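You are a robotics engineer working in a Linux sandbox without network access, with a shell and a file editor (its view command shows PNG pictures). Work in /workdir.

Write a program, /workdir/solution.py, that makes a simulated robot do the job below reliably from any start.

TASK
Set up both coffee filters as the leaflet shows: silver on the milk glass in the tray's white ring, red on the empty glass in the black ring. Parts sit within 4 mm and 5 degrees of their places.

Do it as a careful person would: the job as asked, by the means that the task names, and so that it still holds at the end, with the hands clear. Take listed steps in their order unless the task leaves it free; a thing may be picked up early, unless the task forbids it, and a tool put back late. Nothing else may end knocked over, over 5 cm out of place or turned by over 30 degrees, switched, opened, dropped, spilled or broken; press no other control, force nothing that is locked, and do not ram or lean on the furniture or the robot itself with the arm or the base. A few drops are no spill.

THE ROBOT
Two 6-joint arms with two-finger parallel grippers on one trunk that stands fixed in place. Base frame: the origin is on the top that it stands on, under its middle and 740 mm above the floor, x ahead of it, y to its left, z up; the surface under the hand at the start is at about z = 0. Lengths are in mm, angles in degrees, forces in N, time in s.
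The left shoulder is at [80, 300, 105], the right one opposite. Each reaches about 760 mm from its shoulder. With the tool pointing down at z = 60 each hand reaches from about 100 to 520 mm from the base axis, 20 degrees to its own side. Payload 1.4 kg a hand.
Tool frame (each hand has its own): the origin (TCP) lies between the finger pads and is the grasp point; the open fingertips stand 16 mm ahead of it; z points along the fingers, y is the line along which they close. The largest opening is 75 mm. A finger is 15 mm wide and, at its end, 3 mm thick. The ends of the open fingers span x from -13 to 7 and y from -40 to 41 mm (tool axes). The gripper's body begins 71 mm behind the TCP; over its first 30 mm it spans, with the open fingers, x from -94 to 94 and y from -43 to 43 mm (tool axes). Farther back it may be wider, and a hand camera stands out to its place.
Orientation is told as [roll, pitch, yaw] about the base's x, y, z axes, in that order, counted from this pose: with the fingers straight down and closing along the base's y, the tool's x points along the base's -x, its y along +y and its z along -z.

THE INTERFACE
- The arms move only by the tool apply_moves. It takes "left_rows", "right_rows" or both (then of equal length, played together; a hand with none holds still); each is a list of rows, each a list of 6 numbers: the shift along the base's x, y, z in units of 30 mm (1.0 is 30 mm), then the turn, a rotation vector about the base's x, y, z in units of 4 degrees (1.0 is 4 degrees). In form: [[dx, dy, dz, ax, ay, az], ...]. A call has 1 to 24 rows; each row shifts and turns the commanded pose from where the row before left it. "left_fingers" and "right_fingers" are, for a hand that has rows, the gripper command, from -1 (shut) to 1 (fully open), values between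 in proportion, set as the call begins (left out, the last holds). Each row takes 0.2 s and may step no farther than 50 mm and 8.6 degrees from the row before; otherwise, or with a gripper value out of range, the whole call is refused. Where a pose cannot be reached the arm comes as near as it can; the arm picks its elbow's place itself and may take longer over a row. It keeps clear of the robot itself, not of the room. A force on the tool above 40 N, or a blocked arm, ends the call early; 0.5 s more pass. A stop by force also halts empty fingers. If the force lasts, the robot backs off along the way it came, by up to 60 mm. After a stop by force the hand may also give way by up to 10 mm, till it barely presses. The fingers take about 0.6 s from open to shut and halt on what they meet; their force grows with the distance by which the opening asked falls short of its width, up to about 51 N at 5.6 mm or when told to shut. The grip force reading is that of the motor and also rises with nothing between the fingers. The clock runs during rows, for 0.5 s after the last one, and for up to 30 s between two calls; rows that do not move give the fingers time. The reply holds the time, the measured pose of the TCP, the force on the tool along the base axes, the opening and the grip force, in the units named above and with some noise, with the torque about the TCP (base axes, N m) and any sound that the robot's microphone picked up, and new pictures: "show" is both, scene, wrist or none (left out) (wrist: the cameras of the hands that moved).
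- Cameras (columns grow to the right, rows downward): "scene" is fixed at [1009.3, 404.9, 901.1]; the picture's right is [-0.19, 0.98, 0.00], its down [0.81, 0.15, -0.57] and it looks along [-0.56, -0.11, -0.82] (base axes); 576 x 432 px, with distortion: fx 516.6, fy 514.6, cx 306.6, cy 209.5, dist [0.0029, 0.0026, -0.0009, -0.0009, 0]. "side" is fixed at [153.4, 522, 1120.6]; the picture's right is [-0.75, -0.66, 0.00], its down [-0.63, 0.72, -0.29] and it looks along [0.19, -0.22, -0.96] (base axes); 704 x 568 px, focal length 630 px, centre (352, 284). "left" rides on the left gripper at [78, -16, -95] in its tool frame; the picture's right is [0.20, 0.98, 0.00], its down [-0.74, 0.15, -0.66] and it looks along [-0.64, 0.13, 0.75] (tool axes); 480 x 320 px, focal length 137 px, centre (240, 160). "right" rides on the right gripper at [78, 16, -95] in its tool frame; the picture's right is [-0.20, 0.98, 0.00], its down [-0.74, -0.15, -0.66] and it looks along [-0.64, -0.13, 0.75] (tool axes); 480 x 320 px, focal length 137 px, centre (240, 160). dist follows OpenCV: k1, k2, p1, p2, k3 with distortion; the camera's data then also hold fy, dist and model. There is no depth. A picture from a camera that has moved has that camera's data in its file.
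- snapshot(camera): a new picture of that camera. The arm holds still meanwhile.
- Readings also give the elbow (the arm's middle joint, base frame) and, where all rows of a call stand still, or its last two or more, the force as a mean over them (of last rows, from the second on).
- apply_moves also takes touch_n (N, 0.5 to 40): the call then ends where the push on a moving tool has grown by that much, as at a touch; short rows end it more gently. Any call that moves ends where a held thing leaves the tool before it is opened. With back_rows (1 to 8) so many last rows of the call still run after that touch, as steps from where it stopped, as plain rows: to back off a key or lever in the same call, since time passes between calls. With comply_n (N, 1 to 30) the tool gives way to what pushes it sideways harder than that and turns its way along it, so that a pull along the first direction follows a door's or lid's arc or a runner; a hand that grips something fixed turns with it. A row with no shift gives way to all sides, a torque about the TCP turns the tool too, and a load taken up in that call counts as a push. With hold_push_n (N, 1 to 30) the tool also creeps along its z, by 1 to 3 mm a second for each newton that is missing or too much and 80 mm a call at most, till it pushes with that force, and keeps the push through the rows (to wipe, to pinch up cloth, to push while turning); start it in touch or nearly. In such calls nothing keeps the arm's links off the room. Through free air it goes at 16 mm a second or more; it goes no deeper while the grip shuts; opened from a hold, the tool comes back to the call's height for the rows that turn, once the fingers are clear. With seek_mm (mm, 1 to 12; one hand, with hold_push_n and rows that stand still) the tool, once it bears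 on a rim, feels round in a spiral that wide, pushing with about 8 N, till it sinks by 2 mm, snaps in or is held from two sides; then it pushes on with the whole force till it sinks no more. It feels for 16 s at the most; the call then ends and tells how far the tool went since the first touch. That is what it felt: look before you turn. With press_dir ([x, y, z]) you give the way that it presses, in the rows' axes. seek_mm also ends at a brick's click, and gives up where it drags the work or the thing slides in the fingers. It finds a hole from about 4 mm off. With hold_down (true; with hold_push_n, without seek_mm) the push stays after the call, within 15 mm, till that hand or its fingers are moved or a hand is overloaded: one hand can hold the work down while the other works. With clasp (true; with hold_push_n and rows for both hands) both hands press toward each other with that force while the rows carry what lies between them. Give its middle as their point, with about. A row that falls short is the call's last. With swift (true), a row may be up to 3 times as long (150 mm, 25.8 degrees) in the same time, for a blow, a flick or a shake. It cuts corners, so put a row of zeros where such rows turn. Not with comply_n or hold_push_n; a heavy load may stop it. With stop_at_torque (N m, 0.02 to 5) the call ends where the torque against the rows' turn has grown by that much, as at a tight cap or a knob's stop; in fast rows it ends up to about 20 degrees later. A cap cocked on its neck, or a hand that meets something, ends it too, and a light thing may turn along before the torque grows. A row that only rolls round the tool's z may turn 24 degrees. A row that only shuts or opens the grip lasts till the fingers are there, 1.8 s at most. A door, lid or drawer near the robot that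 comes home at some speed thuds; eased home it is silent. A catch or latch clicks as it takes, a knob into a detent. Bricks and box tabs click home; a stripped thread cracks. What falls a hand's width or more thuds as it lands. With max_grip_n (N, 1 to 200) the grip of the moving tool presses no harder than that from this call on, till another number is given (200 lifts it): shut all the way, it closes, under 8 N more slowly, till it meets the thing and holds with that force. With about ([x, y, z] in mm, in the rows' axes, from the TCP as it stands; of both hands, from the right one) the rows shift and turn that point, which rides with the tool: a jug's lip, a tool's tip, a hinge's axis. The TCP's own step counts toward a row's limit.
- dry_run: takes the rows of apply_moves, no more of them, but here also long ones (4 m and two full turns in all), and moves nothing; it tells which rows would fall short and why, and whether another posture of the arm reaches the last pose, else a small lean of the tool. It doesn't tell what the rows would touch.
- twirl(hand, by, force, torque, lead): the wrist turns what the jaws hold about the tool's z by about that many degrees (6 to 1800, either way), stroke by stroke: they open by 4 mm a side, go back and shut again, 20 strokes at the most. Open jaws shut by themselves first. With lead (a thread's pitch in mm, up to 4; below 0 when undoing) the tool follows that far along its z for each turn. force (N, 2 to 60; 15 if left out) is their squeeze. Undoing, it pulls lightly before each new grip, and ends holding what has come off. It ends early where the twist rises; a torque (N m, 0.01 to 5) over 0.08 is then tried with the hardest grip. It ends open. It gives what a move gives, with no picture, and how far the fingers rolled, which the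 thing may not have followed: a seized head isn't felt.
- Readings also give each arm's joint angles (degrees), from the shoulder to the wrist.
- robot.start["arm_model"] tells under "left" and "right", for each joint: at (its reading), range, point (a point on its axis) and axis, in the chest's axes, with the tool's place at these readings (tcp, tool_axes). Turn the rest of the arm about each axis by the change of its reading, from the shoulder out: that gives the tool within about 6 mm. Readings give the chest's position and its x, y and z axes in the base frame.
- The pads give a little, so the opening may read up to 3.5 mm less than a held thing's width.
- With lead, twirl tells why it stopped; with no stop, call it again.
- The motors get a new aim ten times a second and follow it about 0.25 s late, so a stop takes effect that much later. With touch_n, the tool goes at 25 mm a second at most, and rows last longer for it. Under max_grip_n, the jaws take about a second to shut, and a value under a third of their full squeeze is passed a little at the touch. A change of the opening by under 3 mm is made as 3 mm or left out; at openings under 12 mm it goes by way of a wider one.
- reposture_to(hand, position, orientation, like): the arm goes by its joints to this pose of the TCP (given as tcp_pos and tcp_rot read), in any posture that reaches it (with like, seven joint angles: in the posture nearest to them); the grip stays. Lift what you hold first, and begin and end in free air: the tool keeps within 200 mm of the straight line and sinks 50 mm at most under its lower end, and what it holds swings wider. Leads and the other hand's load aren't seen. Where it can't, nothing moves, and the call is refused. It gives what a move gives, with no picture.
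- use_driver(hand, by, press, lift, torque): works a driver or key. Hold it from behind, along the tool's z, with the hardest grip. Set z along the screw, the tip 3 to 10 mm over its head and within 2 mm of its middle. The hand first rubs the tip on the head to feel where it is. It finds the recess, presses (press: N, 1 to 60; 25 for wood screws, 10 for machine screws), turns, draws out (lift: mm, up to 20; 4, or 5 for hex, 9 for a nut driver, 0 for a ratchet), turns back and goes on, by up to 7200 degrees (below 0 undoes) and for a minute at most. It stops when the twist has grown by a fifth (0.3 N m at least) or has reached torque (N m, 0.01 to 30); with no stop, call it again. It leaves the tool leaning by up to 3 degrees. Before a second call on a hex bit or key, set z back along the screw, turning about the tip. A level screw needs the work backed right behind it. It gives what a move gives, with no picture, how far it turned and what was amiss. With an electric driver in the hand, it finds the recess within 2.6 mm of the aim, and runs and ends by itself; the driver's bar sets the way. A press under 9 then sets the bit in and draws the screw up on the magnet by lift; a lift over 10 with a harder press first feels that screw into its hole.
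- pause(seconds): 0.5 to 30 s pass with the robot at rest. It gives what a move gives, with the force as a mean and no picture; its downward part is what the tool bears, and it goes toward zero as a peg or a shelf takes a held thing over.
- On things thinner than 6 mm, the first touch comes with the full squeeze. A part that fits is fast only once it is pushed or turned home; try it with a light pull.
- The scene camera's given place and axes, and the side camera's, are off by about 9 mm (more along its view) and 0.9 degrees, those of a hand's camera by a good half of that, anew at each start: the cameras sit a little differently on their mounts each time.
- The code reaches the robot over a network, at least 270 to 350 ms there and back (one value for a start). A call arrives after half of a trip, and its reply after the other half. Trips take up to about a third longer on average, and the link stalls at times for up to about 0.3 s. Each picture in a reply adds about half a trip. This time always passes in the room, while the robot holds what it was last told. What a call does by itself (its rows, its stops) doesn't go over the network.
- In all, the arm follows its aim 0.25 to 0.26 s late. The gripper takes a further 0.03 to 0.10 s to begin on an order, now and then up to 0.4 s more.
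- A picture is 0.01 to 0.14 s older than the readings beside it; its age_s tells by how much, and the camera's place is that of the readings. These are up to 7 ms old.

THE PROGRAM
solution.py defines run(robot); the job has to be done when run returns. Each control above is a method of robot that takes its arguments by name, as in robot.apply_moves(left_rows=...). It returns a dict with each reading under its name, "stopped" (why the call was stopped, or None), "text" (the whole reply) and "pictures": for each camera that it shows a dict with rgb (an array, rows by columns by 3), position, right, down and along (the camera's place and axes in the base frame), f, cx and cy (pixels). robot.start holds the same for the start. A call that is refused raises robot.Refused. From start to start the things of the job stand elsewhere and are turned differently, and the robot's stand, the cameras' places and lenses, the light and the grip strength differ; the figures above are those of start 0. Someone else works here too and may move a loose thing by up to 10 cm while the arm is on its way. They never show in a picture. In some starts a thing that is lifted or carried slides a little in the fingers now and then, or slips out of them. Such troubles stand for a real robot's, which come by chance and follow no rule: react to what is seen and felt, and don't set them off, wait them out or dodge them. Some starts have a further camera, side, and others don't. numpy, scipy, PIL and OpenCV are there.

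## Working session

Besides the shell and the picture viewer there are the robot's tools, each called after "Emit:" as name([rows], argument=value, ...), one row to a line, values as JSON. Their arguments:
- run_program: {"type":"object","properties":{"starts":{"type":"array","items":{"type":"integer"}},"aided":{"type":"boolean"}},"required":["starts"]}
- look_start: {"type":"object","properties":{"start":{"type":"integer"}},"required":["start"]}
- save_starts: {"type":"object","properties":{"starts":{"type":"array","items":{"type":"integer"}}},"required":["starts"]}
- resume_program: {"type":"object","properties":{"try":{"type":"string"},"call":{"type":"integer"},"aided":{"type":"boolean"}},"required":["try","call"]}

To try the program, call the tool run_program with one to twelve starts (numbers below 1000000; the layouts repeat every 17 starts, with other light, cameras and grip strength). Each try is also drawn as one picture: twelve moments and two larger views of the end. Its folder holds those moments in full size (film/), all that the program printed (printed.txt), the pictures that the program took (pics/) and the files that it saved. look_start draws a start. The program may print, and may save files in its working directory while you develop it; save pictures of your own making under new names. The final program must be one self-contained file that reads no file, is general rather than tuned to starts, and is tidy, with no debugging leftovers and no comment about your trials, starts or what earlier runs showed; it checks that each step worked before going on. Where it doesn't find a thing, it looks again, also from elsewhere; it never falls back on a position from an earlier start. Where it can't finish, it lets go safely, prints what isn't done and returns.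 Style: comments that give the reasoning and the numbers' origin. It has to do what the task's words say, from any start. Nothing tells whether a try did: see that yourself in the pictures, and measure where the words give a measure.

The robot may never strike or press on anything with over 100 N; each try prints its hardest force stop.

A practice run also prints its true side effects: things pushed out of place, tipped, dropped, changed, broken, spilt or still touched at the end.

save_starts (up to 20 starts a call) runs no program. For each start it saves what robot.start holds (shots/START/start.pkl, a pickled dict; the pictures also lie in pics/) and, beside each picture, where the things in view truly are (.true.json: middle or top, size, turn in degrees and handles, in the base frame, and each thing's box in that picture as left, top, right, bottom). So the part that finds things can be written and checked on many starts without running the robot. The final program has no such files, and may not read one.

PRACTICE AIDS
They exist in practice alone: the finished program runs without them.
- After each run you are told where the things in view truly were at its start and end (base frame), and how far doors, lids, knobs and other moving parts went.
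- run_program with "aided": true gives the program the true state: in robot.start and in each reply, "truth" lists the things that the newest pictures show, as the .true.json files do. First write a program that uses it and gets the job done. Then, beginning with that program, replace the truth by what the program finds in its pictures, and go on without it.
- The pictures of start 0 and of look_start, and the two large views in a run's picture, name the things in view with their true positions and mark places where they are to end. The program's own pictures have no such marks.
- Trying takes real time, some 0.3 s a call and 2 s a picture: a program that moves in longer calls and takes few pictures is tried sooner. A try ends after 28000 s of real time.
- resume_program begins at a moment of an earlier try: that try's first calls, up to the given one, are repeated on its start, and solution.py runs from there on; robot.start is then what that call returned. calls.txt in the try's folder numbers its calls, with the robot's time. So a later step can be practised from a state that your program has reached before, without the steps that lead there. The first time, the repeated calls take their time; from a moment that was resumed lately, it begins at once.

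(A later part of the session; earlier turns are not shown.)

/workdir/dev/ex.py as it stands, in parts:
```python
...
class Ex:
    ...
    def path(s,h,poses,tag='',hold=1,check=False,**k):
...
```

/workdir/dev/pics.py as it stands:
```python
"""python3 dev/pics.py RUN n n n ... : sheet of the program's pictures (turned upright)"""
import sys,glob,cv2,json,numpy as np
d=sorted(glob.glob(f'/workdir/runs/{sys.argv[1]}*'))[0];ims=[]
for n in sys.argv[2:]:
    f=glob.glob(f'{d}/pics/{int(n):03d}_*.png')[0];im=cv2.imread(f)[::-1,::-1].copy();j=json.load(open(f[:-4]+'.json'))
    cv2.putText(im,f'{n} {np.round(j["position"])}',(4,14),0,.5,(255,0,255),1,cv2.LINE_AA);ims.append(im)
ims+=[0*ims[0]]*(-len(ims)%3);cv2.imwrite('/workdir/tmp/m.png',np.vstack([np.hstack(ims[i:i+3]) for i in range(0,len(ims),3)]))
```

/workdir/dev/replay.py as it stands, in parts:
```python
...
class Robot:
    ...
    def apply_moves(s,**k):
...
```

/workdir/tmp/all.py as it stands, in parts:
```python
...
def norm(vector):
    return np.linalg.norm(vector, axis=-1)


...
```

Emit:
run_program(starts=[1021,1022,1023,1024,1025,1026])

```text
start 1021: the program ran to its end; ended at 2844 s after 864 calls; force stops 0; side effects: none; picture: runs/028_start1021/film.png
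truly, at the start (base frame, mm): coffee tray middle [371.0, 283.0, 10.0], turned -142.0 degrees; milk glass middle [366.0, 76.0, 41.0], turned 72.0 degrees; silver filter saucer middle [480.0, 549.0, 9.0], turned -109.0 degrees; silver filter chamber middle [557.0, 413.0, 26.0], turned -88.0 degrees; silver filter tamper middle [140.0, 98.0, 19.0], turned -35.0 degrees; silver filter lid middle [655.0, 495.0, 16.0], turned 26.0 degrees; empty glass middle [623.0, 265.0, 41.0], turned 42.0 degrees; red filter saucer middle [496.0, 139.0, 9.0], turned -136.0 degrees; red filter chamber middle [292.0, -83.0, 26.0], turned 42.0 degrees; red filter tamper middle [806.0, 336.0, 19.0], turned -79.0 degrees; red filter lid middle [131.0, -47.0, 16.0], turned -16.0 degrees; leaflet middle [552.0, -86.0, 133.0], turned -127.0 degrees
truly, at the end (base frame, mm): coffee tray middle [371.0, 283.0, 10.0], turned -142.0 degrees; milk glass middle [419.0, 323.0, 50.0], turned 113.0 degrees; silver filter saucer middle [419.0, 322.0, 93.0], turned -136.0 degrees; silver filter chamber middle [419.0, 321.0, 119.0], turned -57.0 degrees; silver filter tamper middle [419.0, 322.0, 128.0], turned 13.0 degrees; silver filter lid middle [420.0, 321.0, 154.0], turned 34.0 degrees; empty glass middle [322.0, 245.0, 50.0], turned 34.0 degrees; red filter saucer middle [321.0, 245.0, 93.0], turned -127.0 degrees; red filter chamber middle [321.0, 245.0, 119.0], turned 81.0 degrees; red filter tamper middle [1040.0, 212.0, -6.0], turned 67.0 degrees; red filter lid middle [321.0, 246.0, 154.0], turned 42.0 degrees; leaflet middle [552.0, -86.0, 133.0], turned -127.0 degrees
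Setback: stopped in row 2 (left hand): the held thing left the tool; the commanded pose is now the measured one.
Setback: the red tamper does not show anywhere on the table.
Setback: the red tamper is not where it was.
Setback: the red tamper does not show anywhere on the table.
Setback: the red tamper is not where it was.
Setback: the red tamper does not show anywhere on the table.
Setback: the red tamper is not where it was.
Setback: the red tamper does not show anywhere on the table.
Both filters are set up.

start 1022: the program ran to its end; ended at 1399 s after 512 calls; force stops 0; side effects: none; picture: runs/028_start1022/film.png
truly, at the start (base frame, mm): coffee tray middle [357.0, -155.0, 10.0], turned -34.0 degrees; milk glass middle [555.0, -287.0, 41.0], turned -87.0 degrees; silver filter saucer middle [334.0, 124.0, 9.0], turned -110.0 degrees; silver filter chamber middle [418.0, 39.0, 26.0], turned 21.0 degrees; silver filter tamper middle [805.0, -272.0, 19.0], turned 167.0 degrees; silver filter lid middle [135.0, -152.0, 16.0], turned 78.0 degrees; empty glass middle [65.0, 78.0, 41.0], turned -46.0 degrees; red filter saucer middle [403.0, -420.0, 9.0], turned -171.0 degrees; red filter chamber middle [641.0, -420.0, 26.0], turned 131.0 degrees; red filter tamper middle [220.0, 50.0, 19.0], turned 77.0 degrees; red filter lid middle [503.0, -517.0, 16.0], turned -40.0 degrees; leaflet middle [682.0, 18.0, 133.0], turned -47.0 degrees
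truly, at the end (base frame, mm): coffee tray middle [357.0, -155.0, 10.0], turned -34.0 degrees; milk glass middle [305.0, -120.0, 50.0], turned -51.0 degrees; silver filter saucer middle [305.0, -121.0, 93.0], turned -130.0 degrees; silver filter chamber middle [305.0, -120.0, 119.0], turned 25.0 degrees; silver filter tamper middle [306.0, -120.0, 128.0], turned -124.0 degrees; silver filter lid middle [305.0, -119.0, 154.0], turned 89.0 degrees; empty glass middle [407.0, -189.0, 50.0], turned -128.0 degrees; red filter saucer middle [407.0, -189.0, 93.0], turned -133.0 degrees; red filter chamber middle [407.0, -188.0, 119.0], turned 160.0 degrees; red filter tamper middle [407.0, -189.0, 128.0], turned 31.0 degrees; red filter lid middle [407.0, -187.0, 154.0], turned 4.0 degrees
Both filters are set up.

start 1023: the program ran to its end; ended at 1334 s after 463 calls; force stops 0; side effects: none; picture: runs/028_start1023/film.png
truly, at the start (base frame, mm): coffee tray middle [322.0, -267.0, 10.0], turned 146.0 degrees; milk glass middle [125.0, -496.0, 41.0], turned 87.0 degrees; silver filter saucer middle [568.0, 124.0, 9.0], turned 9.0 degrees; silver filter chamber middle [310.0, -33.0, 26.0], turned 74.0 degrees; silver filter tamper middle [526.0, -578.0, 19.0], turned 48.0 degrees; silver filter lid middle [315.0, 134.0, 16.0], turned 10.0 degrees; empty glass middle [133.0, 41.0, 41.0], turned -13.0 degrees; red filter saucer middle [263.0, -512.0, 9.0], turned -103.0 degrees; red filter chamber middle [377.0, -465.0, 26.0], turned 18.0 degrees; red filter tamper middle [187.0, -52.0, 19.0], turned -58.0 degrees; red filter lid middle [233.0, -704.0, 16.0], turned -153.0 degrees
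truly, at the end (base frame, mm): coffee tray middle [322.0, -267.0, 10.0], turned 146.0 degrees; milk glass middle [373.0, -302.0, 50.0], turned 179.0 degrees; silver filter saucer middle [373.0, -301.0, 93.0], turned -52.0 degrees; silver filter chamber middle [373.0, -302.0, 119.0], turned 16.0 degrees; silver filter tamper middle [372.0, -302.0, 128.0], turned 88.0 degrees; silver filter lid middle [372.0, -302.0, 154.0], turned -51.0 degrees; empty glass middle [270.0, -233.0, 50.0], turned -44.0 degrees; red filter saucer middle [270.0, -233.0, 93.0], turned -18.0 degrees; red filter chamber middle [269.0, -232.0, 119.0], turned 94.0 degrees; red filter tamper middle [268.0, -231.0, 128.0], turned -123.0 degrees; red filter lid middle [268.0, -232.0, 154.0], turned -57.0 degrees
Both filters are set up.

start 1024: the program ran to its end; ended at 1168 s after 410 calls; force stops 0; side effects: none; picture: runs/028_start1024/film.png
truly, at the start (base frame, mm): coffee tray middle [318.0, -281.0, 10.0], turned -160.0 degrees; milk glass middle [730.0, -606.0, 41.0], turned 129.0 degrees; silver filter saucer middle [174.0, 131.0, 9.0], turned 156.0 degrees; silver filter chamber middle [370.0, -54.0, 26.0], turned 135.0 degrees; silver filter tamper middle [443.0, -431.0, 19.0], turned 131.0 degrees; silver filter lid middle [46.0, -114.0, 16.0], turned 98.0 degrees; empty glass middle [233.0, -110.0, 41.0], turned -60.0 degrees; red filter saucer middle [478.0, -576.0, 9.0], turned -37.0 degrees; red filter chamber middle [586.0, -452.0, 26.0], turned 10.0 degrees; red filter tamper middle [302.0, 59.0, 19.0], turned 100.0 degrees; red filter lid middle [773.0, -368.0, 16.0], turned 16.0 degrees; leaflet middle [564.0, 37.0, 133.0], turned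 -51.0 degrees
truly, at the end (base frame, mm): coffee tray middle [318.0, -281.0, 10.0], turned -160.0 degrees; milk glass middle [376.0, -259.0, 50.0], turned -171.0 degrees; silver filter saucer middle [376.0, -258.0, 93.0], turned 88.0 degrees; silver filter chamber middle [376.0, -259.0, 119.0], turned 81.0 degrees; silver filter tamper middle [377.0, -260.0, 128.0], turned 132.0 degrees; silver filter lid middle [376.0, -259.0, 154.0], turned 70.0 degrees; empty glass middle [260.0, -302.0, 50.0], turned -118.0 degrees; red filter saucer middle [259.0, -302.0, 93.0], turned -14.0 degrees; red filter chamber middle [259.0, -302.0, 119.0], turned 25.0 degrees; red filter tamper middle [258.0, -301.0, 128.0], turned 14.0 degrees; red filter lid middle [859.0, -367.0, 16.0], turned -88.0 degrees; leaflet middle [564.0, 37.0, 133.0], turned -51.0 degrees
Setback: the fingers missed the red lid.
Setback: no arm can take the red lid.
Setback: no arm can take the red lid.
Setback: no arm can take the red lid.
Setback: no arm can take the red lid.
Setback: no arm can take the red lid.
Not in place: red lid.

start 1025: the program ran to its end; ended at 1407 s after 470 calls; force stops 0; side effects: none; picture: runs/028_start1025/film.png
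truly, at the start (base frame, mm): coffee tray middle [309.0, -215.0, 10.0], turned -118.0 degrees; milk glass middle [518.0, -235.0, 41.0], turned 79.0 degrees; silver filter saucer middle [234.0, -6.0, 9.0], turned -138.0 degrees; silver filter chamber middle [135.0, 27.0, 26.0], turned 47.0 degrees; silver filter tamper middle [445.0, -370.0, 19.0], turned 150.0 degrees; silver filter lid middle [71.0, 110.0, 16.0], turned 157.0 degrees; empty glass middle [145.0, -99.0, 41.0], turned -177.0 degrees; red filter saucer middle [418.0, -547.0, 9.0], turned -106.0 degrees; red filter chamber middle [760.0, -339.0, 26.0], turned 178.0 degrees; red filter tamper middle [263.0, 176.0, 19.0], turned -64.0 degrees; red filter lid middle [630.0, -381.0, 16.0], turned 104.0 degrees; leaflet middle [584.0, -27.0, 133.0], turned -35.0 degrees
truly, at the end (base frame, mm): coffee tray middle [309.0, -215.0, 10.0], turned -118.0 degrees; milk glass middle [339.0, -160.0, 50.0], turned 98.0 degrees; silver filter saucer middle [339.0, -161.0, 93.0], turned -141.0 degrees; silver filter chamber middle [339.0, -160.0, 119.0], turned 26.0 degrees; silver filter tamper middle [338.0, -160.0, 128.0], turned 173.0 degrees; silver filter lid middle [338.0, -161.0, 154.0], turned 65.0 degrees; empty glass middle [280.0, -269.0, 50.0], turned 121.0 degrees; red filter saucer middle [280.0, -269.0, 93.0], turned -73.0 degrees; red filter chamber middle [280.0, -269.0, 119.0], turned -151.0 degrees; red filter tamper middle [279.0, -267.0, 128.0], turned -173.0 degrees; red filter lid middle [281.0, -269.0, 154.0], turned 112.0 degrees
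Both filters are set up.

start 1026: the program ran to its end; ended at 2331 s after 478 calls; force stops 0; side effects: coffee silver glass is still touched; picture: runs/028_start1026/film.png
truly, at the start (base frame, mm): coffee tray middle [256.0, -10.0, 10.0], turned -94.0 degrees; milk glass middle [509.0, -235.0, 41.0], turned -12.0 degrees; silver filter saucer middle [108.0, 94.0, 9.0], turned -14.0 degrees; silver filter chamber middle [226.0, 392.0, 26.0], turned -111.0 degrees; silver filter tamper middle [165.0, -189.0, 19.0], turned -88.0 degrees; silver filter lid middle [398.0, 145.0, 16.0], turned -116.0 degrees; empty glass middle [269.0, 232.0, 41.0], turned 74.0 degrees; red filter saucer middle [231.0, -376.0, 9.0], turned 93.0 degrees; red filter chamber middle [401.0, -160.0, 26.0], turned 116.0 degrees; red filter tamper middle [319.0, 361.0, 19.0], turned 150.0 degrees; red filter lid middle [478.0, -499.0, 16.0], turned -132.0 degrees; leaflet middle [610.0, 101.0, 133.0], turned -94.0 degrees
truly, at the end (base frame, mm): coffee tray middle [256.0, -10.0, 10.0], turned -94.0 degrees; milk glass middle [182.0, -539.0, 240.0], turned -73.0 degrees; silver filter saucer middle [108.0, 94.0, 9.0], turned -14.0 degrees; silver filter chamber middle [226.0, 392.0, 26.0], turned -111.0 degrees; silver filter tamper middle [142.0, -190.0, 19.0], turned -88.0 degrees; silver filter lid middle [398.0, 145.0, 16.0], turned -116.0 degrees; empty glass middle [269.0, 232.0, 41.0], turned 74.0 degrees; red filter saucer middle [231.0, -376.0, 9.0], turned 93.0 degrees; red filter chamber middle [394.0, -164.0, 26.0], turned 81.0 degrees; red filter tamper middle [319.0, 361.0, 19.0], turned 150.0 degrees; red filter lid middle [524.0, -466.0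, 16.0], turned -137.0 degrees
Setback: the milk glass does not show in the white ring.
Setback: the milk glass does not show anywhere on the table.
Setback: the milk glass does not show in the white ring.
Setback: the milk glass does not show anywhere on the table.
Setback: the milk glass does not show in the white ring.
Setback: the milk glass does not show anywhere on the table.
Setback: the milk glass is not where it was.
Setback: the milk glass does not show in the white ring.
Setback: the milk glass does not show anywhere on the table.
Setback: the milk glass does not show in the white ring.
Not in place: milk glass, empty glass, silver saucer, red saucer, silver chamber, red chamber, silver tamper, red tamper, silver lid, red lid.
```

```bash
cd /workdir
for s in 1021 1024 1026; do echo == $s; ls runs/028_start$s/pics | grep png | sed 's/.png//; s/_left/l/; s/_right/r/' | head -90 | tr '\n' ' '; echo; grep -v apply_moves runs/028_start$s/calls.txt; ls runs/028_start$s/film | tr '\n' ' '; done
```

```text
== 1021
000l 000r 000_scene 000_side 009l 010l 014l 015l 017l 018l 020r 021r 025r 026r 028r 029r 037l 039l 040l 042l 043l 045l 046l 048l 049l 052l 054l 057r 059r 062r 067l 070l 072l 074l 079l 081l 083l 086l 088l 090l 095l 098l 100l 103l 108l 110l 117l 119l 126l 128l 129l 130l 133l 134l 136l 139l 144r 145r 148r 149r 155l 157l 160l 163l 168r 169r 172r 173r 177l 179l 182l 183l 188r 189r 190r 194r 196r 199r 203r 205r 213l 215l 217l 222l 225l 227l 230l 232l 235l 238l 
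92 354.0 s reposture_to
00_0s.png 01_54s.png 02_135s.png 03_269s.png 04_422s.png 05_653s.png 06_958s.png 07_1182s.png 08_1457s.png 09_1889s.png 10_2334s.png 11_2844s.png == 1024
000l 000r 000_scene 000_side 011l 012l 015l 017l 018l 020l 021r 023r 026r 027r 029r 030r 037l 038l 040l 041l 048r 050r 051r 053r 054r 056r 057r 059r 060r 063r 064r 065r 068r 071r 073r 079r 081r 096r 102r 104r 109r 112r 115r 116r 122r 124r 128r 130r 134r 136r 140r 142r 144r 147r 159r 161r 164r 166r 167r 170r 173r 176r 181r 183r 186r 189r 191r 195r 211r 213r 215r 219r 222r 224r 229r 231r 234r 239r 247r 248r 250r 253r 256r 258r 263r 265r 267r 270r 275r 277r 
00_0s.png 01_43s.png 02_74s.png 03_137s.png 04_217s.png 05_270s.png 06_378s.png 07_473s.png 08_649s.png 09_896s.png 10_998s.png 11_1168s.png == 1026
000l 000r 000_scene 000_side 009l 010l 013l 015l 016l 018l 019r 021r 024r 025r 027r 028r 038l 039l 041l 042l 044l 045l 047l 048l 050l 053l 054l 059r 061r 062r 064r 065r 066r 068r 069r 070r 073r 074r 079l 084l 086l 087l 096r 098r 101r 103r 105r 108r 123l 127l 130l 133l 135l 137l 139l 141l 144l 146l 147l 148l 154r 156r 158r 162r 168l 170l 171l 174l 176l 177l 178l 181l 187r 189r 190r 192r 195r 197r 200r 201r 207l 208l 209l 211l 216r 217r 218r 220r 225l 228l 
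00_0s.png 01_61s.png 02_124s.png 03_205s.png 04_312s.png 05_514s.png 06_731s.png 07_1101s.png 08_1290s.png 09_1632s.png 10_1906s.png 11_2331s.png 
```

View /workdir/runs/028_start1026/film.png

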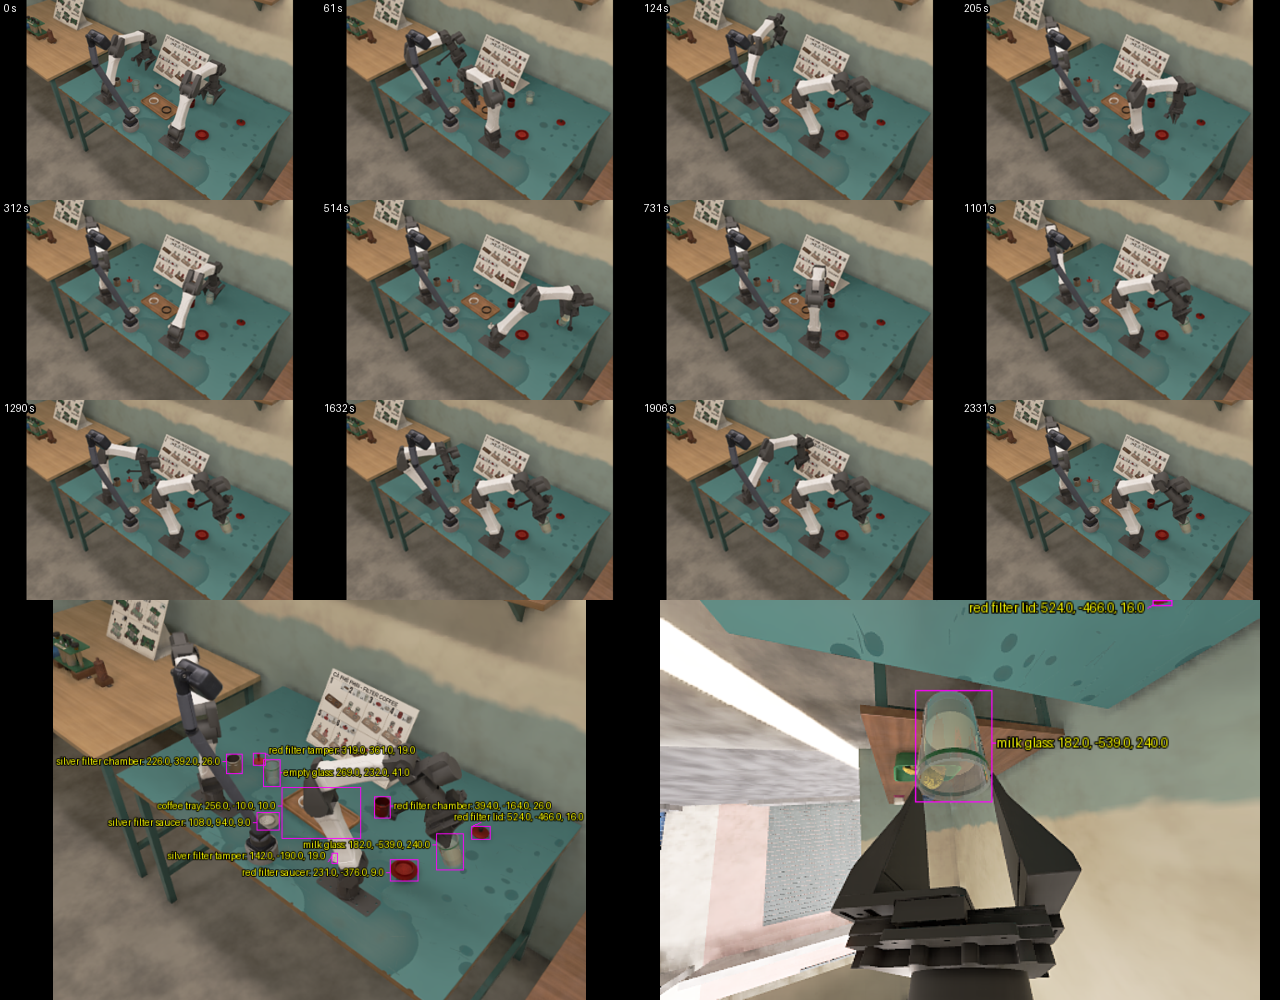

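```bash
cd /workdir && python3 dev/pics.py 028_start1026 96 98 101 103 105 108 123 127 154; sed -n 72,115p runs/028_start1026/calls.txt | tr '\n' ';'
```

```text
72 311.9 s apply_moves;73 313.7 s apply_moves;74 315.9 s apply_moves;75 318.3 s apply_moves;76 322.9 s apply_moves;77 326.9 s apply_moves;78 329.5 s apply_moves;79 330.6 s apply_moves;80 332.1 s apply_moves;81 333.6 s apply_moves;82 335.6 s apply_moves;83 337.2 s apply_moves;84 339.3 s apply_moves;85 341.1 s apply_moves;86 343.1 s apply_moves;87 345.1 s apply_moves;88 346.9 s apply_moves;89 350.4 s apply_moves;90 354.2 s apply_moves;91 358.0 s apply_moves;92 363.2 s apply_moves;93 364.2 s apply_moves;94 369.5 s apply_moves;95 373.1 s apply_moves;96 376.7 s apply_moves;97 380.8 s apply_moves;98 384.6 s apply_moves;99 388.4 s apply_moves;100 390.8 s apply_moves;101 393.6 s apply_moves;102 396.6 s apply_moves;103 397.6 s apply_moves;104 402.0 s apply_moves;105 406.2 s apply_moves;106 410.6 s apply_moves;107 414.8 s apply_moves;108 418.2 s apply_moves;109 438.1 s apply_moves;110 439.2 s apply_moves;111 444.2 s apply_moves;112 449.4 s apply_moves;113 454.4 s apply_moves;114 459.3 s apply_moves;115 488.7 s apply_moves;
```

View /workdir/tmp/m.png

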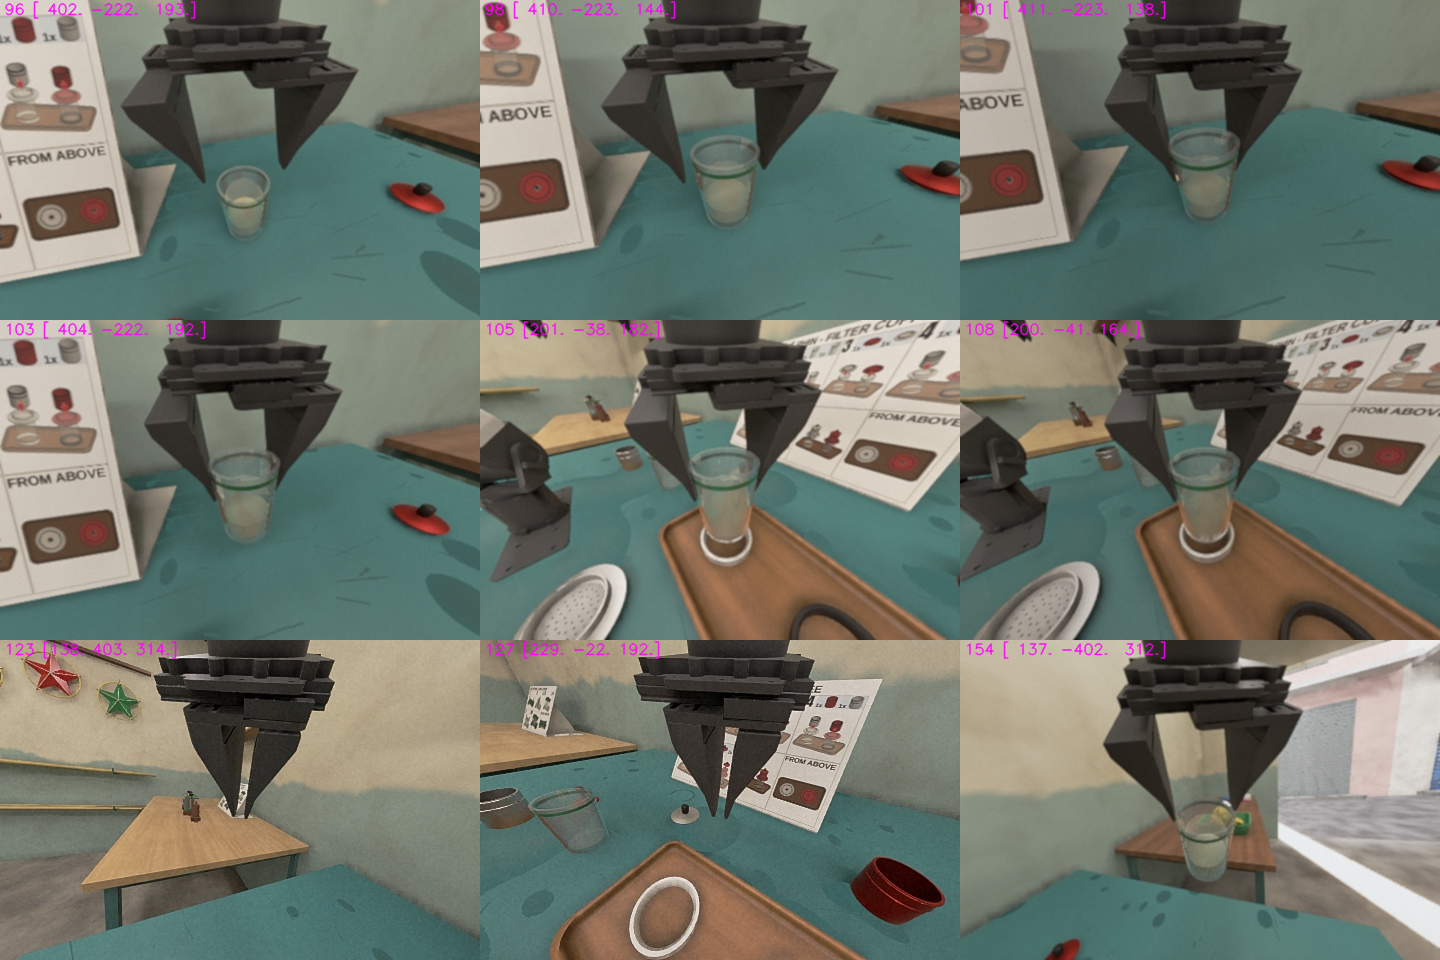

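```bash
cd /workdir && python3 dev/pics.py 028_start1024 60 65 68 71 73 79 81 96 102; cp tmp/m.png tmp/m1.png; sed -n 55,90p runs/028_start1024/calls.txt | sed 's/ apply_moves//' | tr '\n' ';'; python3 dev/pics.py 028_start1021 98 100 103 108 110 117 119 126 128
```

```text
55 244.9 s;56 247.9 s;57 248.9 s;58 250.8 s;59 252.2 s;60 254.2 s;61 256.3 s;62 258.3 s;63 260.3 s;64 262.3 s;65 264.4 s;66 266.4 s;67 268.4 s;68 270.4 s;69 272.5 s;70 274.3 s;71 276.3 s;72 278.5 s;73 283.3 s;74 285.8 s;75 287.9 s;76 290.7 s;77 291.7 s;78 293.5 s;79 295.6 s;80 297.6 s;81 299.6 s;82 301.5 s;83 303.7 s;84 306.1 s;85 310.3 s;86 314.7 s;87 317.2 s;88 320.1 s;89 322.4 s;90 324.1 s;
```

View /workdir/tmp/m1.png

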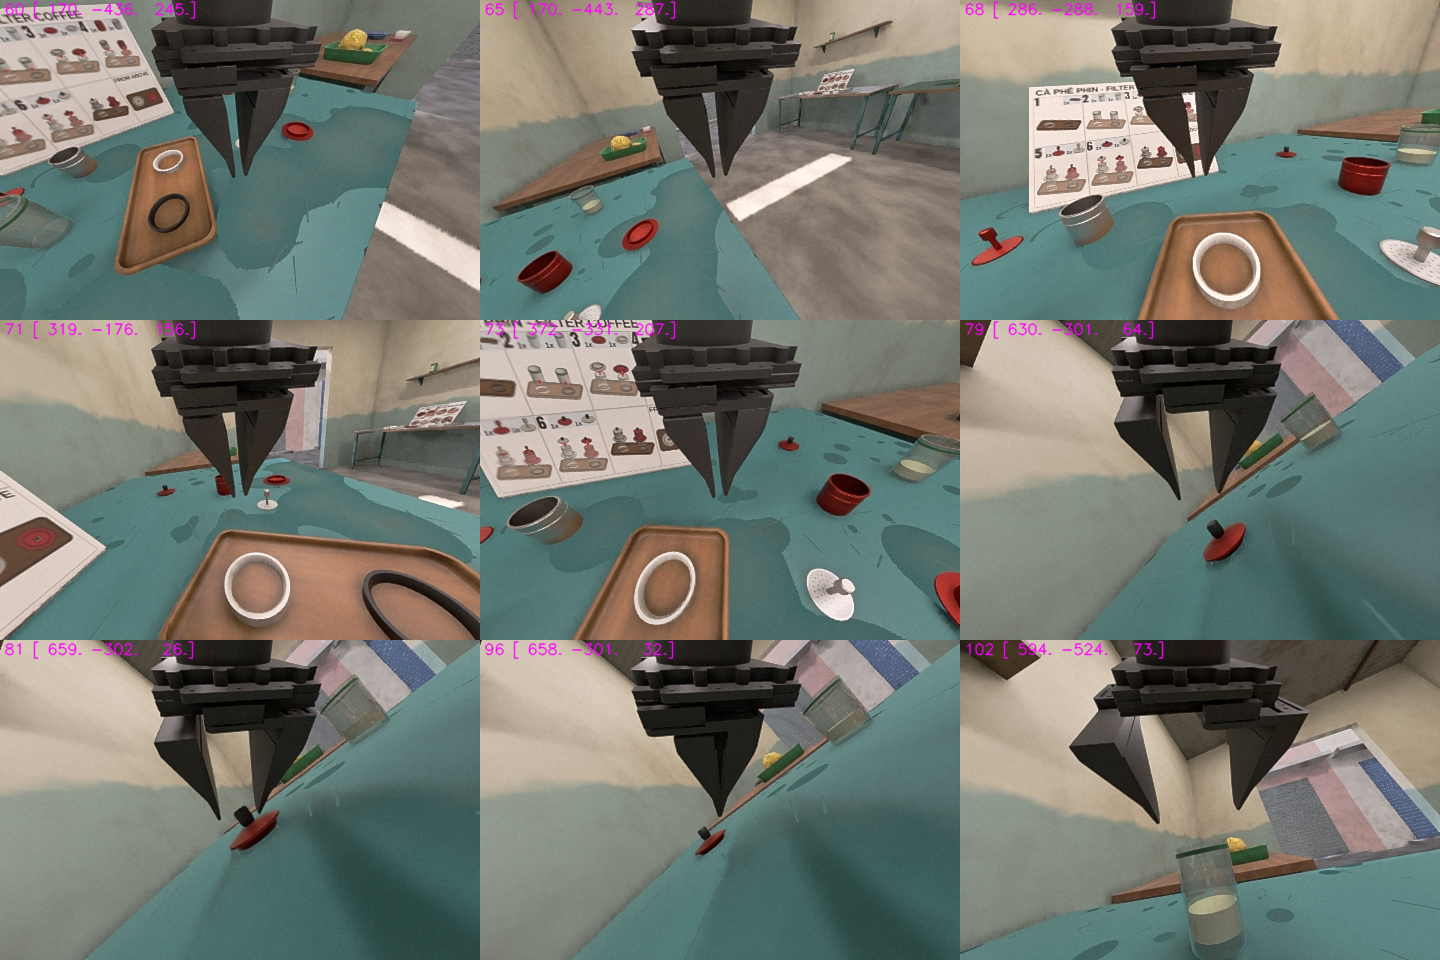

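View /workdir/tmp/m.png

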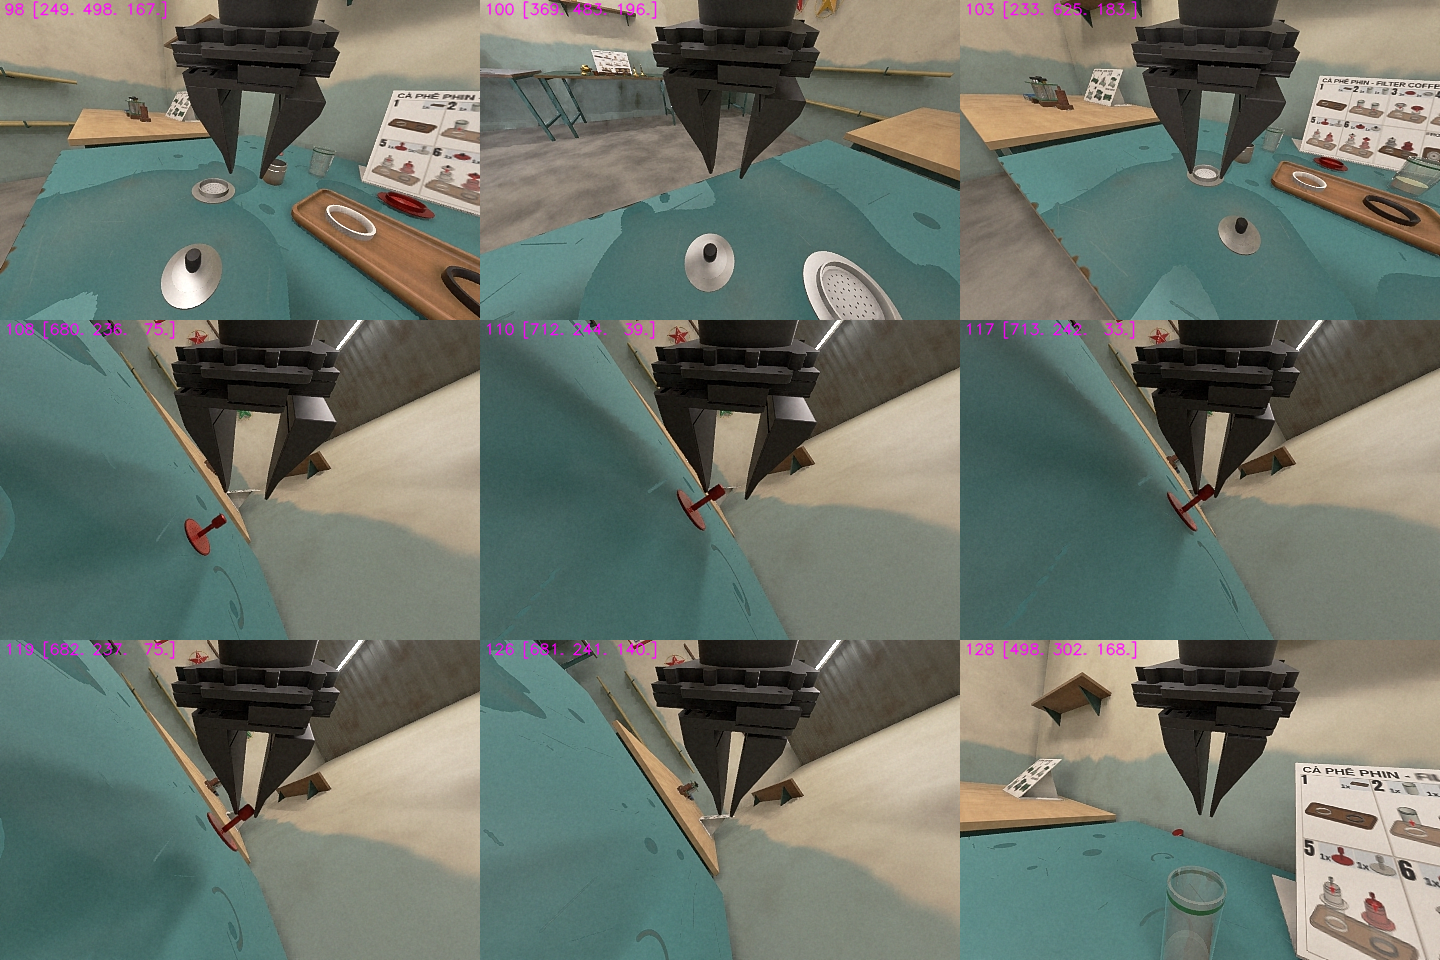

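```bash
cd /workdir && for r in $(ls -d runs/0{17,18,19,20,21,22,23,25}_start* 2>/dev/null); do [ -f $r/out.txt ] && awk -v r=$r '/^MOUNT/{p=0; for(i=1;i<=NF;i++) if($i=="tilt" && $(i+2)>0){p=1; n=0; print r, $0}} p&&/pulse/{n++} p&&/lowered|trimmed|shut|held|locate/{print "     pulses",n,$0} /^STAGE/{p=0}' $r/out.txt; done | sed -E 's/([0-9]\.[0-9][0-9])[0-9]+/\1/g' | tr -s ' ' | cut -c1-150 | head -80; sed -n 78,95p runs/028_start1021/calls.txt | sed 's/ apply_moves//' | tr '\n' ';'
cat > solution.py <<'E'
def show(r):
    print(r['time_s'], r['right_tcp_pos'], r['right_tcp_rot'], r['right_joint angles'], r['right_width'], r['right_contact_force'],
          [(t['centre'], t.get('yaw')) for t in r.get('truth', []) if 'red filter lid' in t['name']])
def run(robot):
    show(robot.start)
    z = [[0] * 6]
    show(robot.apply_moves(right_rows=z, show='wrist'))
    for w in (30, 26, 22, 19, 16, 12, 0):
        show(robot.apply_moves(right_rows=z * 2, right_fingers=w / 37.5 - 1, show='wrist'))
E
```

```text
runs/019_start18 MOUNT red tamper 344.2 left tilt 72.5 48 gap 9.44 28.02 [-3.82 72.7 41.9 -6.6 95.75 52.71]
 pulses 0 locate red tamper [798.68 340.4 -0.01] [ 0.25 0.3 -0.16] 0.91 1.0 -> [-0.06 0.04 -0.02]
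 pulses 0 locate red tamper [797.8 340.12 0.11] [1.55 1.76 0.47] 0.82 0.96 -> [-0.05 0.18 0.68]
 pulses 2 lowered [-0.05 -0.57 -1.45]
 pulses 3 trimmed [ 0.42 -0.09 -0.24]
 pulses 3 shut 15.9
 pulses 3 held [ 4.24 -4.65 2.63] bias [ 0.7 -2.23 -4.62] 0.56 0.96
runs/019_start21 MOUNT red lid 230.2 right tilt 62.5 32 gap 19.14 17.88 [-6.88 65.97 46.93 4.2 88.63 27.43]
 pulses 0 locate red lid [ 772.89 -364.55 0.05] [ 2.34 -1.45 -0.28] 0.88 1.0 -> [ 0.78 -0.81 0.24]
 pulses 0 locate red lid [ 773.11 -364.71 -0.01] [-0.29 0.14 -0.11] 0.82 1.0 -> [-0.05 0.03 -0.14]
 pulses 10 lowered [ 1.26 -0.17 6.13]
 pulses 10 trimmed [ 0.09 -0.69 6.25]
 pulses 10 shut 13.6
 pulses 10 held [16.03 -2.13 6.55] bias [ 1.3 -5.55 3.31] 0.22 0.91
runs/023_start1005 MOUNT silver tamper 252.2 right tilt 72.5 44 gap 10.32 25.64 [ 2.29 71.69 43.42 -8.45 99.17 44.83]
 pulses 0 locate silver tamper [ 801.36 -268.08 0.1 ] [ 2.89 -2.33 -0.8 ] 0.84 1.0 -> [-0.12 -0.28 0.16]
 pulses 0 locate silver tamper [ 800.63 -268.22 0.16] [ 7.31 -6.92 -0.19] 0.83 0.96 -> [-0.31 -0.77 0.45]
 pulses 2 lowered [0.27 0.76 1.36]
 pulses 4 trimmed [-0.47 -0.03 0.04]
 pulses 4 shut 15.8
 pulses 4 held [0.85 1.92 2.02] bias [-5.26 -1.87 8.38] 0.8 0.95
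runs/025_start2 MOUNT silver tamper 254.7 right tilt 70.0 44 gap 19.9 23.55 [ 2.31 70.25 43.26 -4.58 99.21 45.36]
 pulses 0 locate silver tamper [ 799.14 -267.96 0.08] [ 6.45 -4.39 -3.2 ] 0.86 1.0 -> [-0.21 -0.28 -0.06]
 pulses 0 locate silver tamper [ 798.16 -267.68 0.11] [-0.94 0.7 2.28] 0.78 0.99 -> [ 0.11 -0.07 2.05]
 pulses 1 lowered [ 0.35 -0.6 -0.6 ]
 pulses 1 trimmed [ 0.35 -0.6 -0.6 ]
 pulses 1 shut 16.2
 pulses 1 held [3. 2.28 1.03] bias [-2.54 -1.26 5.46] 0.89 0.91
runs/025_start4 MOUNT red lid 230.1 right tilt 62.5 32 gap 18.95 18.03 [-4.61 65.24 48.47 3.82 99.38 33.05]
 pulses 0 locate red lid [ 773.39 -362.97 -0.16] [ 2.25 -1.45 -0.58] 0.91 1.0 -> [ 0.48 -0.31 0.14]
 pulses 0 locate red lid [ 773.46 -362.95 -0.11] [-0.69 0.46 0.07] 0.79 1.0 -> [-0.12 0.04 -0.02]
 pulses 1 lowered [ 0.85 -0.94 6.87]
 pulses 1 trimmed [-1. -1.84 6.33]
 pulses 1 shut 13.3
 pulses 1 held [23.14 0.59 5.7 ] bias [-1.91 -1.77 8.55] 0.51 1.0
78 323.8 s;79 325.5 s;80 329.1 s;81 330.2 s;82 332.1 s;83 333.6 s;84 335.8 s;85 337.3 s;86 338.9 s;87 340.8 s;88 343.1 s;89 345.6 s;90 350.8 s;91 352.9 s;92 354.0 s reposture_to;93 355.7 s;94 357.6 s;95 358.7 s;
```

Emit:
resume_program(try="028_start1024", call=71, aided=true)

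```text
start 1024: the program ran to its end; ended at 288 s after 8 calls; force stops 0; side effects: none; picture: runs/029_start1024/film.png
truly, at the start (base frame, mm): coffee tray middle [318.0, -281.0, 10.0], turned -160.0 degrees; milk glass middle [730.0, -606.0, 41.0], turned 129.0 degrees; silver filter saucer middle [174.0, 131.0, 9.0], turned 156.0 degrees; silver filter chamber middle [370.0, -54.0, 26.0], turned 135.0 degrees; silver filter tamper middle [443.0, -431.0, 19.0], turned 131.0 degrees; silver filter lid middle [46.0, -114.0, 16.0], turned 98.0 degrees; empty glass middle [233.0, -110.0, 41.0], turned -60.0 degrees; red filter saucer middle [478.0, -576.0, 9.0], turned -37.0 degrees; red filter chamber middle [586.0, -452.0, 26.0], turned 10.0 degrees; red filter tamper middle [302.0, 59.0, 19.0], turned 100.0 degrees; red filter lid middle [773.0, -368.0, 16.0], turned 16.0 degrees; leaflet middle [564.0, 37.0, 133.0], turned -51.0 degrees
truly, at the end (base frame, mm): coffee tray middle [318.0, -281.0, 10.0], turned -160.0 degrees; milk glass middle [730.0, -606.0, 41.0], turned 129.0 degrees; silver filter saucer middle [174.0, 131.0, 9.0], turned 156.0 degrees; silver filter chamber middle [370.0, -54.0, 26.0], turned 135.0 degrees; silver filter tamper middle [443.0, -431.0, 19.0], turned 131.0 degrees; silver filter lid middle [46.0, -114.0, 16.0], turned 98.0 degrees; empty glass middle [233.0, -110.0, 41.0], turned -60.0 degrees; red filter saucer middle [478.0, -576.0, 9.0], turned -37.0 degrees; red filter chamber middle [586.0, -452.0, 26.0], turned 10.0 degrees; red filter tamper middle [302.0, 59.0, 19.0], turned 100.0 degrees; red filter lid middle [859.0, -367.0, 16.0], turned -88.0 degrees; leaflet middle [564.0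, 37.0, 133.0], turned -51.0 degrees
276.3 [764.4, -361.8, 42.4] [43.1, -51.6, -55.3] [-7.1, 65.4, 0.0, 45.0, 6.5, 88.4, 27.6] 24.0 [-1.3, 0.4, -0.5] [([859.0, -367.0, 16.0], -88.0)]
277.3 [764.4, -361.8, 42.4] [43.1, -51.6, -55.3] [-7.1, 65.4, 0.0, 45.0, 6.5, 88.4, 27.6] 24.0 [-2.7, -0.3, -0.1] [([859.0, -367.0, 16.0], -88.0)]
278.8 [764.4, -361.7, 42.4] [43.1, -51.6, -55.3] [-7.0, 65.4, 0.0, 45.0, 6.5, 88.4, 27.6] 30.0 [-1.3, -0.7, -0.4] [([859.0, -367.0, 16.0], -88.0)]
280.2 [764.4, -361.6, 42.4] [43.1, -51.6, -55.3] [-7.0, 65.4, 0.0, 45.0, 6.5, 88.4, 27.6] 26.1 [-2.7, 1.3, 0.3] [([859.0, -367.0, 16.0], -88.0)]
281.8 [764.4, -361.6, 42.4] [43.1, -51.6, -55.2] [-7.0, 65.4, 0.0, 45.0, 6.5, 88.4, 27.6] 21.9 [-1.7, -0.2, 0.2] [([859.0, -367.0, 16.0], -88.0)]
283.2 [764.4, -361.6, 42.3] [43.1, -51.6, -55.2] [-7.0, 65.4, 0.0, 45.0, 6.5, 88.4, 27.6] 18.9 [-1.4, 0.8, -0.9] [([859.0, -367.0, 16.0], -88.0)]
284.5 [764.4, -361.6, 42.3] [43.1, -51.6, -55.2] [-7.0, 65.4, 0.0, 45.0, 6.5, 88.4, 27.6] 15.9 [-1.2, 0.3, -0.7] [([859.0, -367.0, 16.0], -88.0)]
286.2 [764.5, -361.5, 42.3] [43.1, -51.6, -55.2] [-7.0, 65.4, 0.0, 45.0, 6.5, 88.4, 27.6] 12.0 [-2.0, -0.1, -1.2] [([859.0, -367.0, 16.0], -88.0)]
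287.8 [764.5, -361.5, 42.3] [43.1, -51.6, -55.2] [-7.0, 65.4, 0.0, 45.0, 6.5, 88.4, 27.6] 0.0 [-1.5, 0.7, -0.3] [([859.0, -367.0, 16.0], -88.0)]
```

```bash
cd /workdir && cat > dev/exp.py <<'E'
import numpy as np
def go(robot, H, name, force, pull=True):
    def show(tag, r):
        print(tag, r[H+'_tcp_pos'], 'w', r[H+'_width'], 'F', r[H+'_finger_force'], r.get('stopped'),
              [(t['centre'], t.get('yaw'), t.get('size')) for t in r.get('truth', []) if name in t['name']])
    show('start', robot.start)
    z = [[0] * 6]
    mv = lambda rows, **k: robot.apply_moves(**{H+'_rows': rows}, show='wrist', **{(H+'_fingers' if a == 'w' else a): (b / 37.5 - 1 if a == 'w' else b) for a, b in k.items()})
    show('look', mv(z))
    show('shut', mv(z * 4, w=0, max_grip_n=force))
    r = mv(z * 2); show('rest', r)
    if pull:
        p = np.array(r[H+'_tcp_pos']) - [60, 300 if H == 'left' else -300, 0]; p[2] = 0
        d = -75 * p / np.linalg.norm(p) + [0, 0, 8]
        show('pull', mv([[*(d / 30 / 10), 0, 0, 0]] * 10 + z))
        show('open', mv(z * 4, w=30))
        show('rise', mv([[-0.2, 0, 0.3, 0, 0, 0]] * 5))
E
cat > solution.py <<'E'
import sys; sys.path.insert(0,'/workdir/dev')
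from exp import go
def run(robot): go(robot, 'right', 'red filter lid', 200, False)
E
```

```text
(no output)
```

Emit:
resume_program(try="028_start1024", call=69, aided=true)

```text
start 1024: the program ran to its end; ended at 277 s after 3 calls; force stops 0; side effects: none; picture: runs/030_start1024/film.png
truly, at the start (base frame, mm): coffee tray middle [318.0, -281.0, 10.0], turned -160.0 degrees; milk glass middle [730.0, -606.0, 41.0], turned 129.0 degrees; silver filter saucer middle [174.0, 131.0, 9.0], turned 156.0 degrees; silver filter chamber middle [370.0, -54.0, 26.0], turned 135.0 degrees; silver filter tamper middle [443.0, -431.0, 19.0], turned 131.0 degrees; silver filter lid middle [46.0, -114.0, 16.0], turned 98.0 degrees; empty glass middle [233.0, -110.0, 41.0], turned -60.0 degrees; red filter saucer middle [478.0, -576.0, 9.0], turned -37.0 degrees; red filter chamber middle [586.0, -452.0, 26.0], turned 10.0 degrees; red filter tamper middle [302.0, 59.0, 19.0], turned 100.0 degrees; red filter lid middle [773.0, -368.0, 16.0], turned 16.0 degrees; leaflet middle [564.0, 37.0, 133.0], turned -51.0 degrees
truly, at the end (base frame, mm): coffee tray middle [318.0, -281.0, 10.0], turned -160.0 degrees; milk glass middle [730.0, -606.0, 41.0], turned 129.0 degrees; silver filter saucer middle [174.0, 131.0, 9.0], turned 156.0 degrees; silver filter chamber middle [370.0, -54.0, 26.0], turned 135.0 degrees; silver filter tamper middle [443.0, -431.0, 19.0], turned 131.0 degrees; silver filter lid middle [46.0, -114.0, 16.0], turned 98.0 degrees; empty glass middle [233.0, -110.0, 41.0], turned -60.0 degrees; red filter saucer middle [478.0, -576.0, 9.0], turned -37.0 degrees; red filter chamber middle [586.0, -452.0, 26.0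], turned 10.0 degrees; red filter tamper middle [302.0, 59.0, 19.0], turned 100.0 degrees; red filter lid middle [908.0, -368.0, 16.0], turned 157.0 degrees; leaflet middle [564.0, 37.0, 133.0], turned -51.0 degrees
start [762.5, -362.1, 35.6] w 35.7 F 0.1 None [([773.0, -368.0, 16.0], 16.0, [57.0, 57.0, 31.0])]
look [762.3, -362.5, 35.6] w 35.7 F 0.0 None [([773.0, -368.0, 16.0], 16.0, [57.0, 57.0, 31.0])]
shut [765.6, -361.7, 42.4] w 0.0 F 45.4 None [([908.0, -368.0, 16.0], 157.0, [57.0, 57.0, 31.0])]
rest [765.0, -361.4, 41.6] w 0.0 F 45.0 None [([908.0, -368.0, 16.0], 157.0, [57.0, 57.0, 31.0])]
```

```bash
cd /workdir && sed -i "s/200, False/8/" solution.py && cat solution.py
```

```text
import sys; sys.path.insert(0,'/workdir/dev')
from exp import go
def run(robot): go(robot, 'right', 'red filter lid', 8)
```

Emit:
resume_program(try="028_start1024", call=69, aided=true)

```text
start 1024: the program ran to its end; ended at 286 s after 6 calls; force stops 0; side effects: none; picture: runs/031_start1024/film.png
truly, at the start (base frame, mm): coffee tray middle [318.0, -281.0, 10.0], turned -160.0 degrees; milk glass middle [730.0, -606.0, 41.0], turned 129.0 degrees; silver filter saucer middle [174.0, 131.0, 9.0], turned 156.0 degrees; silver filter chamber middle [370.0, -54.0, 26.0], turned 135.0 degrees; silver filter tamper middle [443.0, -431.0, 19.0], turned 131.0 degrees; silver filter lid middle [46.0, -114.0, 16.0], turned 98.0 degrees; empty glass middle [233.0, -110.0, 41.0], turned -60.0 degrees; red filter saucer middle [478.0, -576.0, 9.0], turned -37.0 degrees; red filter chamber middle [586.0, -452.0, 26.0], turned 10.0 degrees; red filter tamper middle [302.0, 59.0, 19.0], turned 100.0 degrees; red filter lid middle [773.0, -368.0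, 16.0], turned 16.0 degrees; leaflet middle [564.0, 37.0, 133.0], turned -51.0 degrees
truly, at the end (base frame, mm): coffee tray middle [318.0, -281.0, 10.0], turned -160.0 degrees; milk glass middle [730.0, -606.0, 41.0], turned 129.0 degrees; silver filter saucer middle [174.0, 131.0, 9.0], turned 156.0 degrees; silver filter chamber middle [370.0, -54.0, 26.0], turned 135.0 degrees; silver filter tamper middle [443.0, -431.0, 19.0], turned 131.0 degrees; silver filter lid middle [46.0, -114.0, 16.0], turned 98.0 degrees; empty glass middle [233.0, -110.0, 41.0], turned -60.0 degrees; red filter saucer middle [478.0, -576.0, 9.0], turned -37.0 degrees; red filter chamber middle [586.0, -452.0, 26.0], turned 10.0 degrees; red filter tamper middle [302.0, 59.0, 19.0], turned 100.0 degrees; red filter lid middle [801.0, -366.0, 16.0], turned 34.0 degrees; leaflet middle [564.0, 37.0, 133.0], turned -51.0 degrees
start [762.5, -362.1, 35.6] w 35.7 F 0.1 None [([773.0, -368.0, 16.0], 16.0, [57.0, 57.0, 31.0])]
look [762.3, -362.5, 35.6] w 35.7 F 0.0 None [([773.0, -368.0, 16.0], 16.0, [57.0, 57.0, 31.0])]
shut [762.8, -361.6, 36.8] w 0.0 F 0.0 stopped in row 4 (right hand): the held thing left the tool; the commanded pose is now the measured one [([801.0, -366.0, 16.0], 34.0, [57.0, 57.0, 31.0])]
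rest [762.8, -361.6, 36.8] w 0.0 F 0.0 None [([801.0, -366.0, 16.0], 34.0, [57.0, 57.0, 31.0])]
pull [685.3, -353.0, 28.7] w 0.0 F 0.1 None [([801.0, -366.0, 16.0], 34.0, [57.0, 57.0, 31.0])]
open [685.5, -352.8, 29.2] w 30.0 F 0.1 None [([801.0, -366.0, 16.0], 34.0, [57.0, 57.0, 31.0])]
rise [663.9, -353.0, 86.7] w 30.0 F 0.1 None [([801.0, -366.0, 16.0], 34.0, [57.0, 57.0, 31.0])]
```

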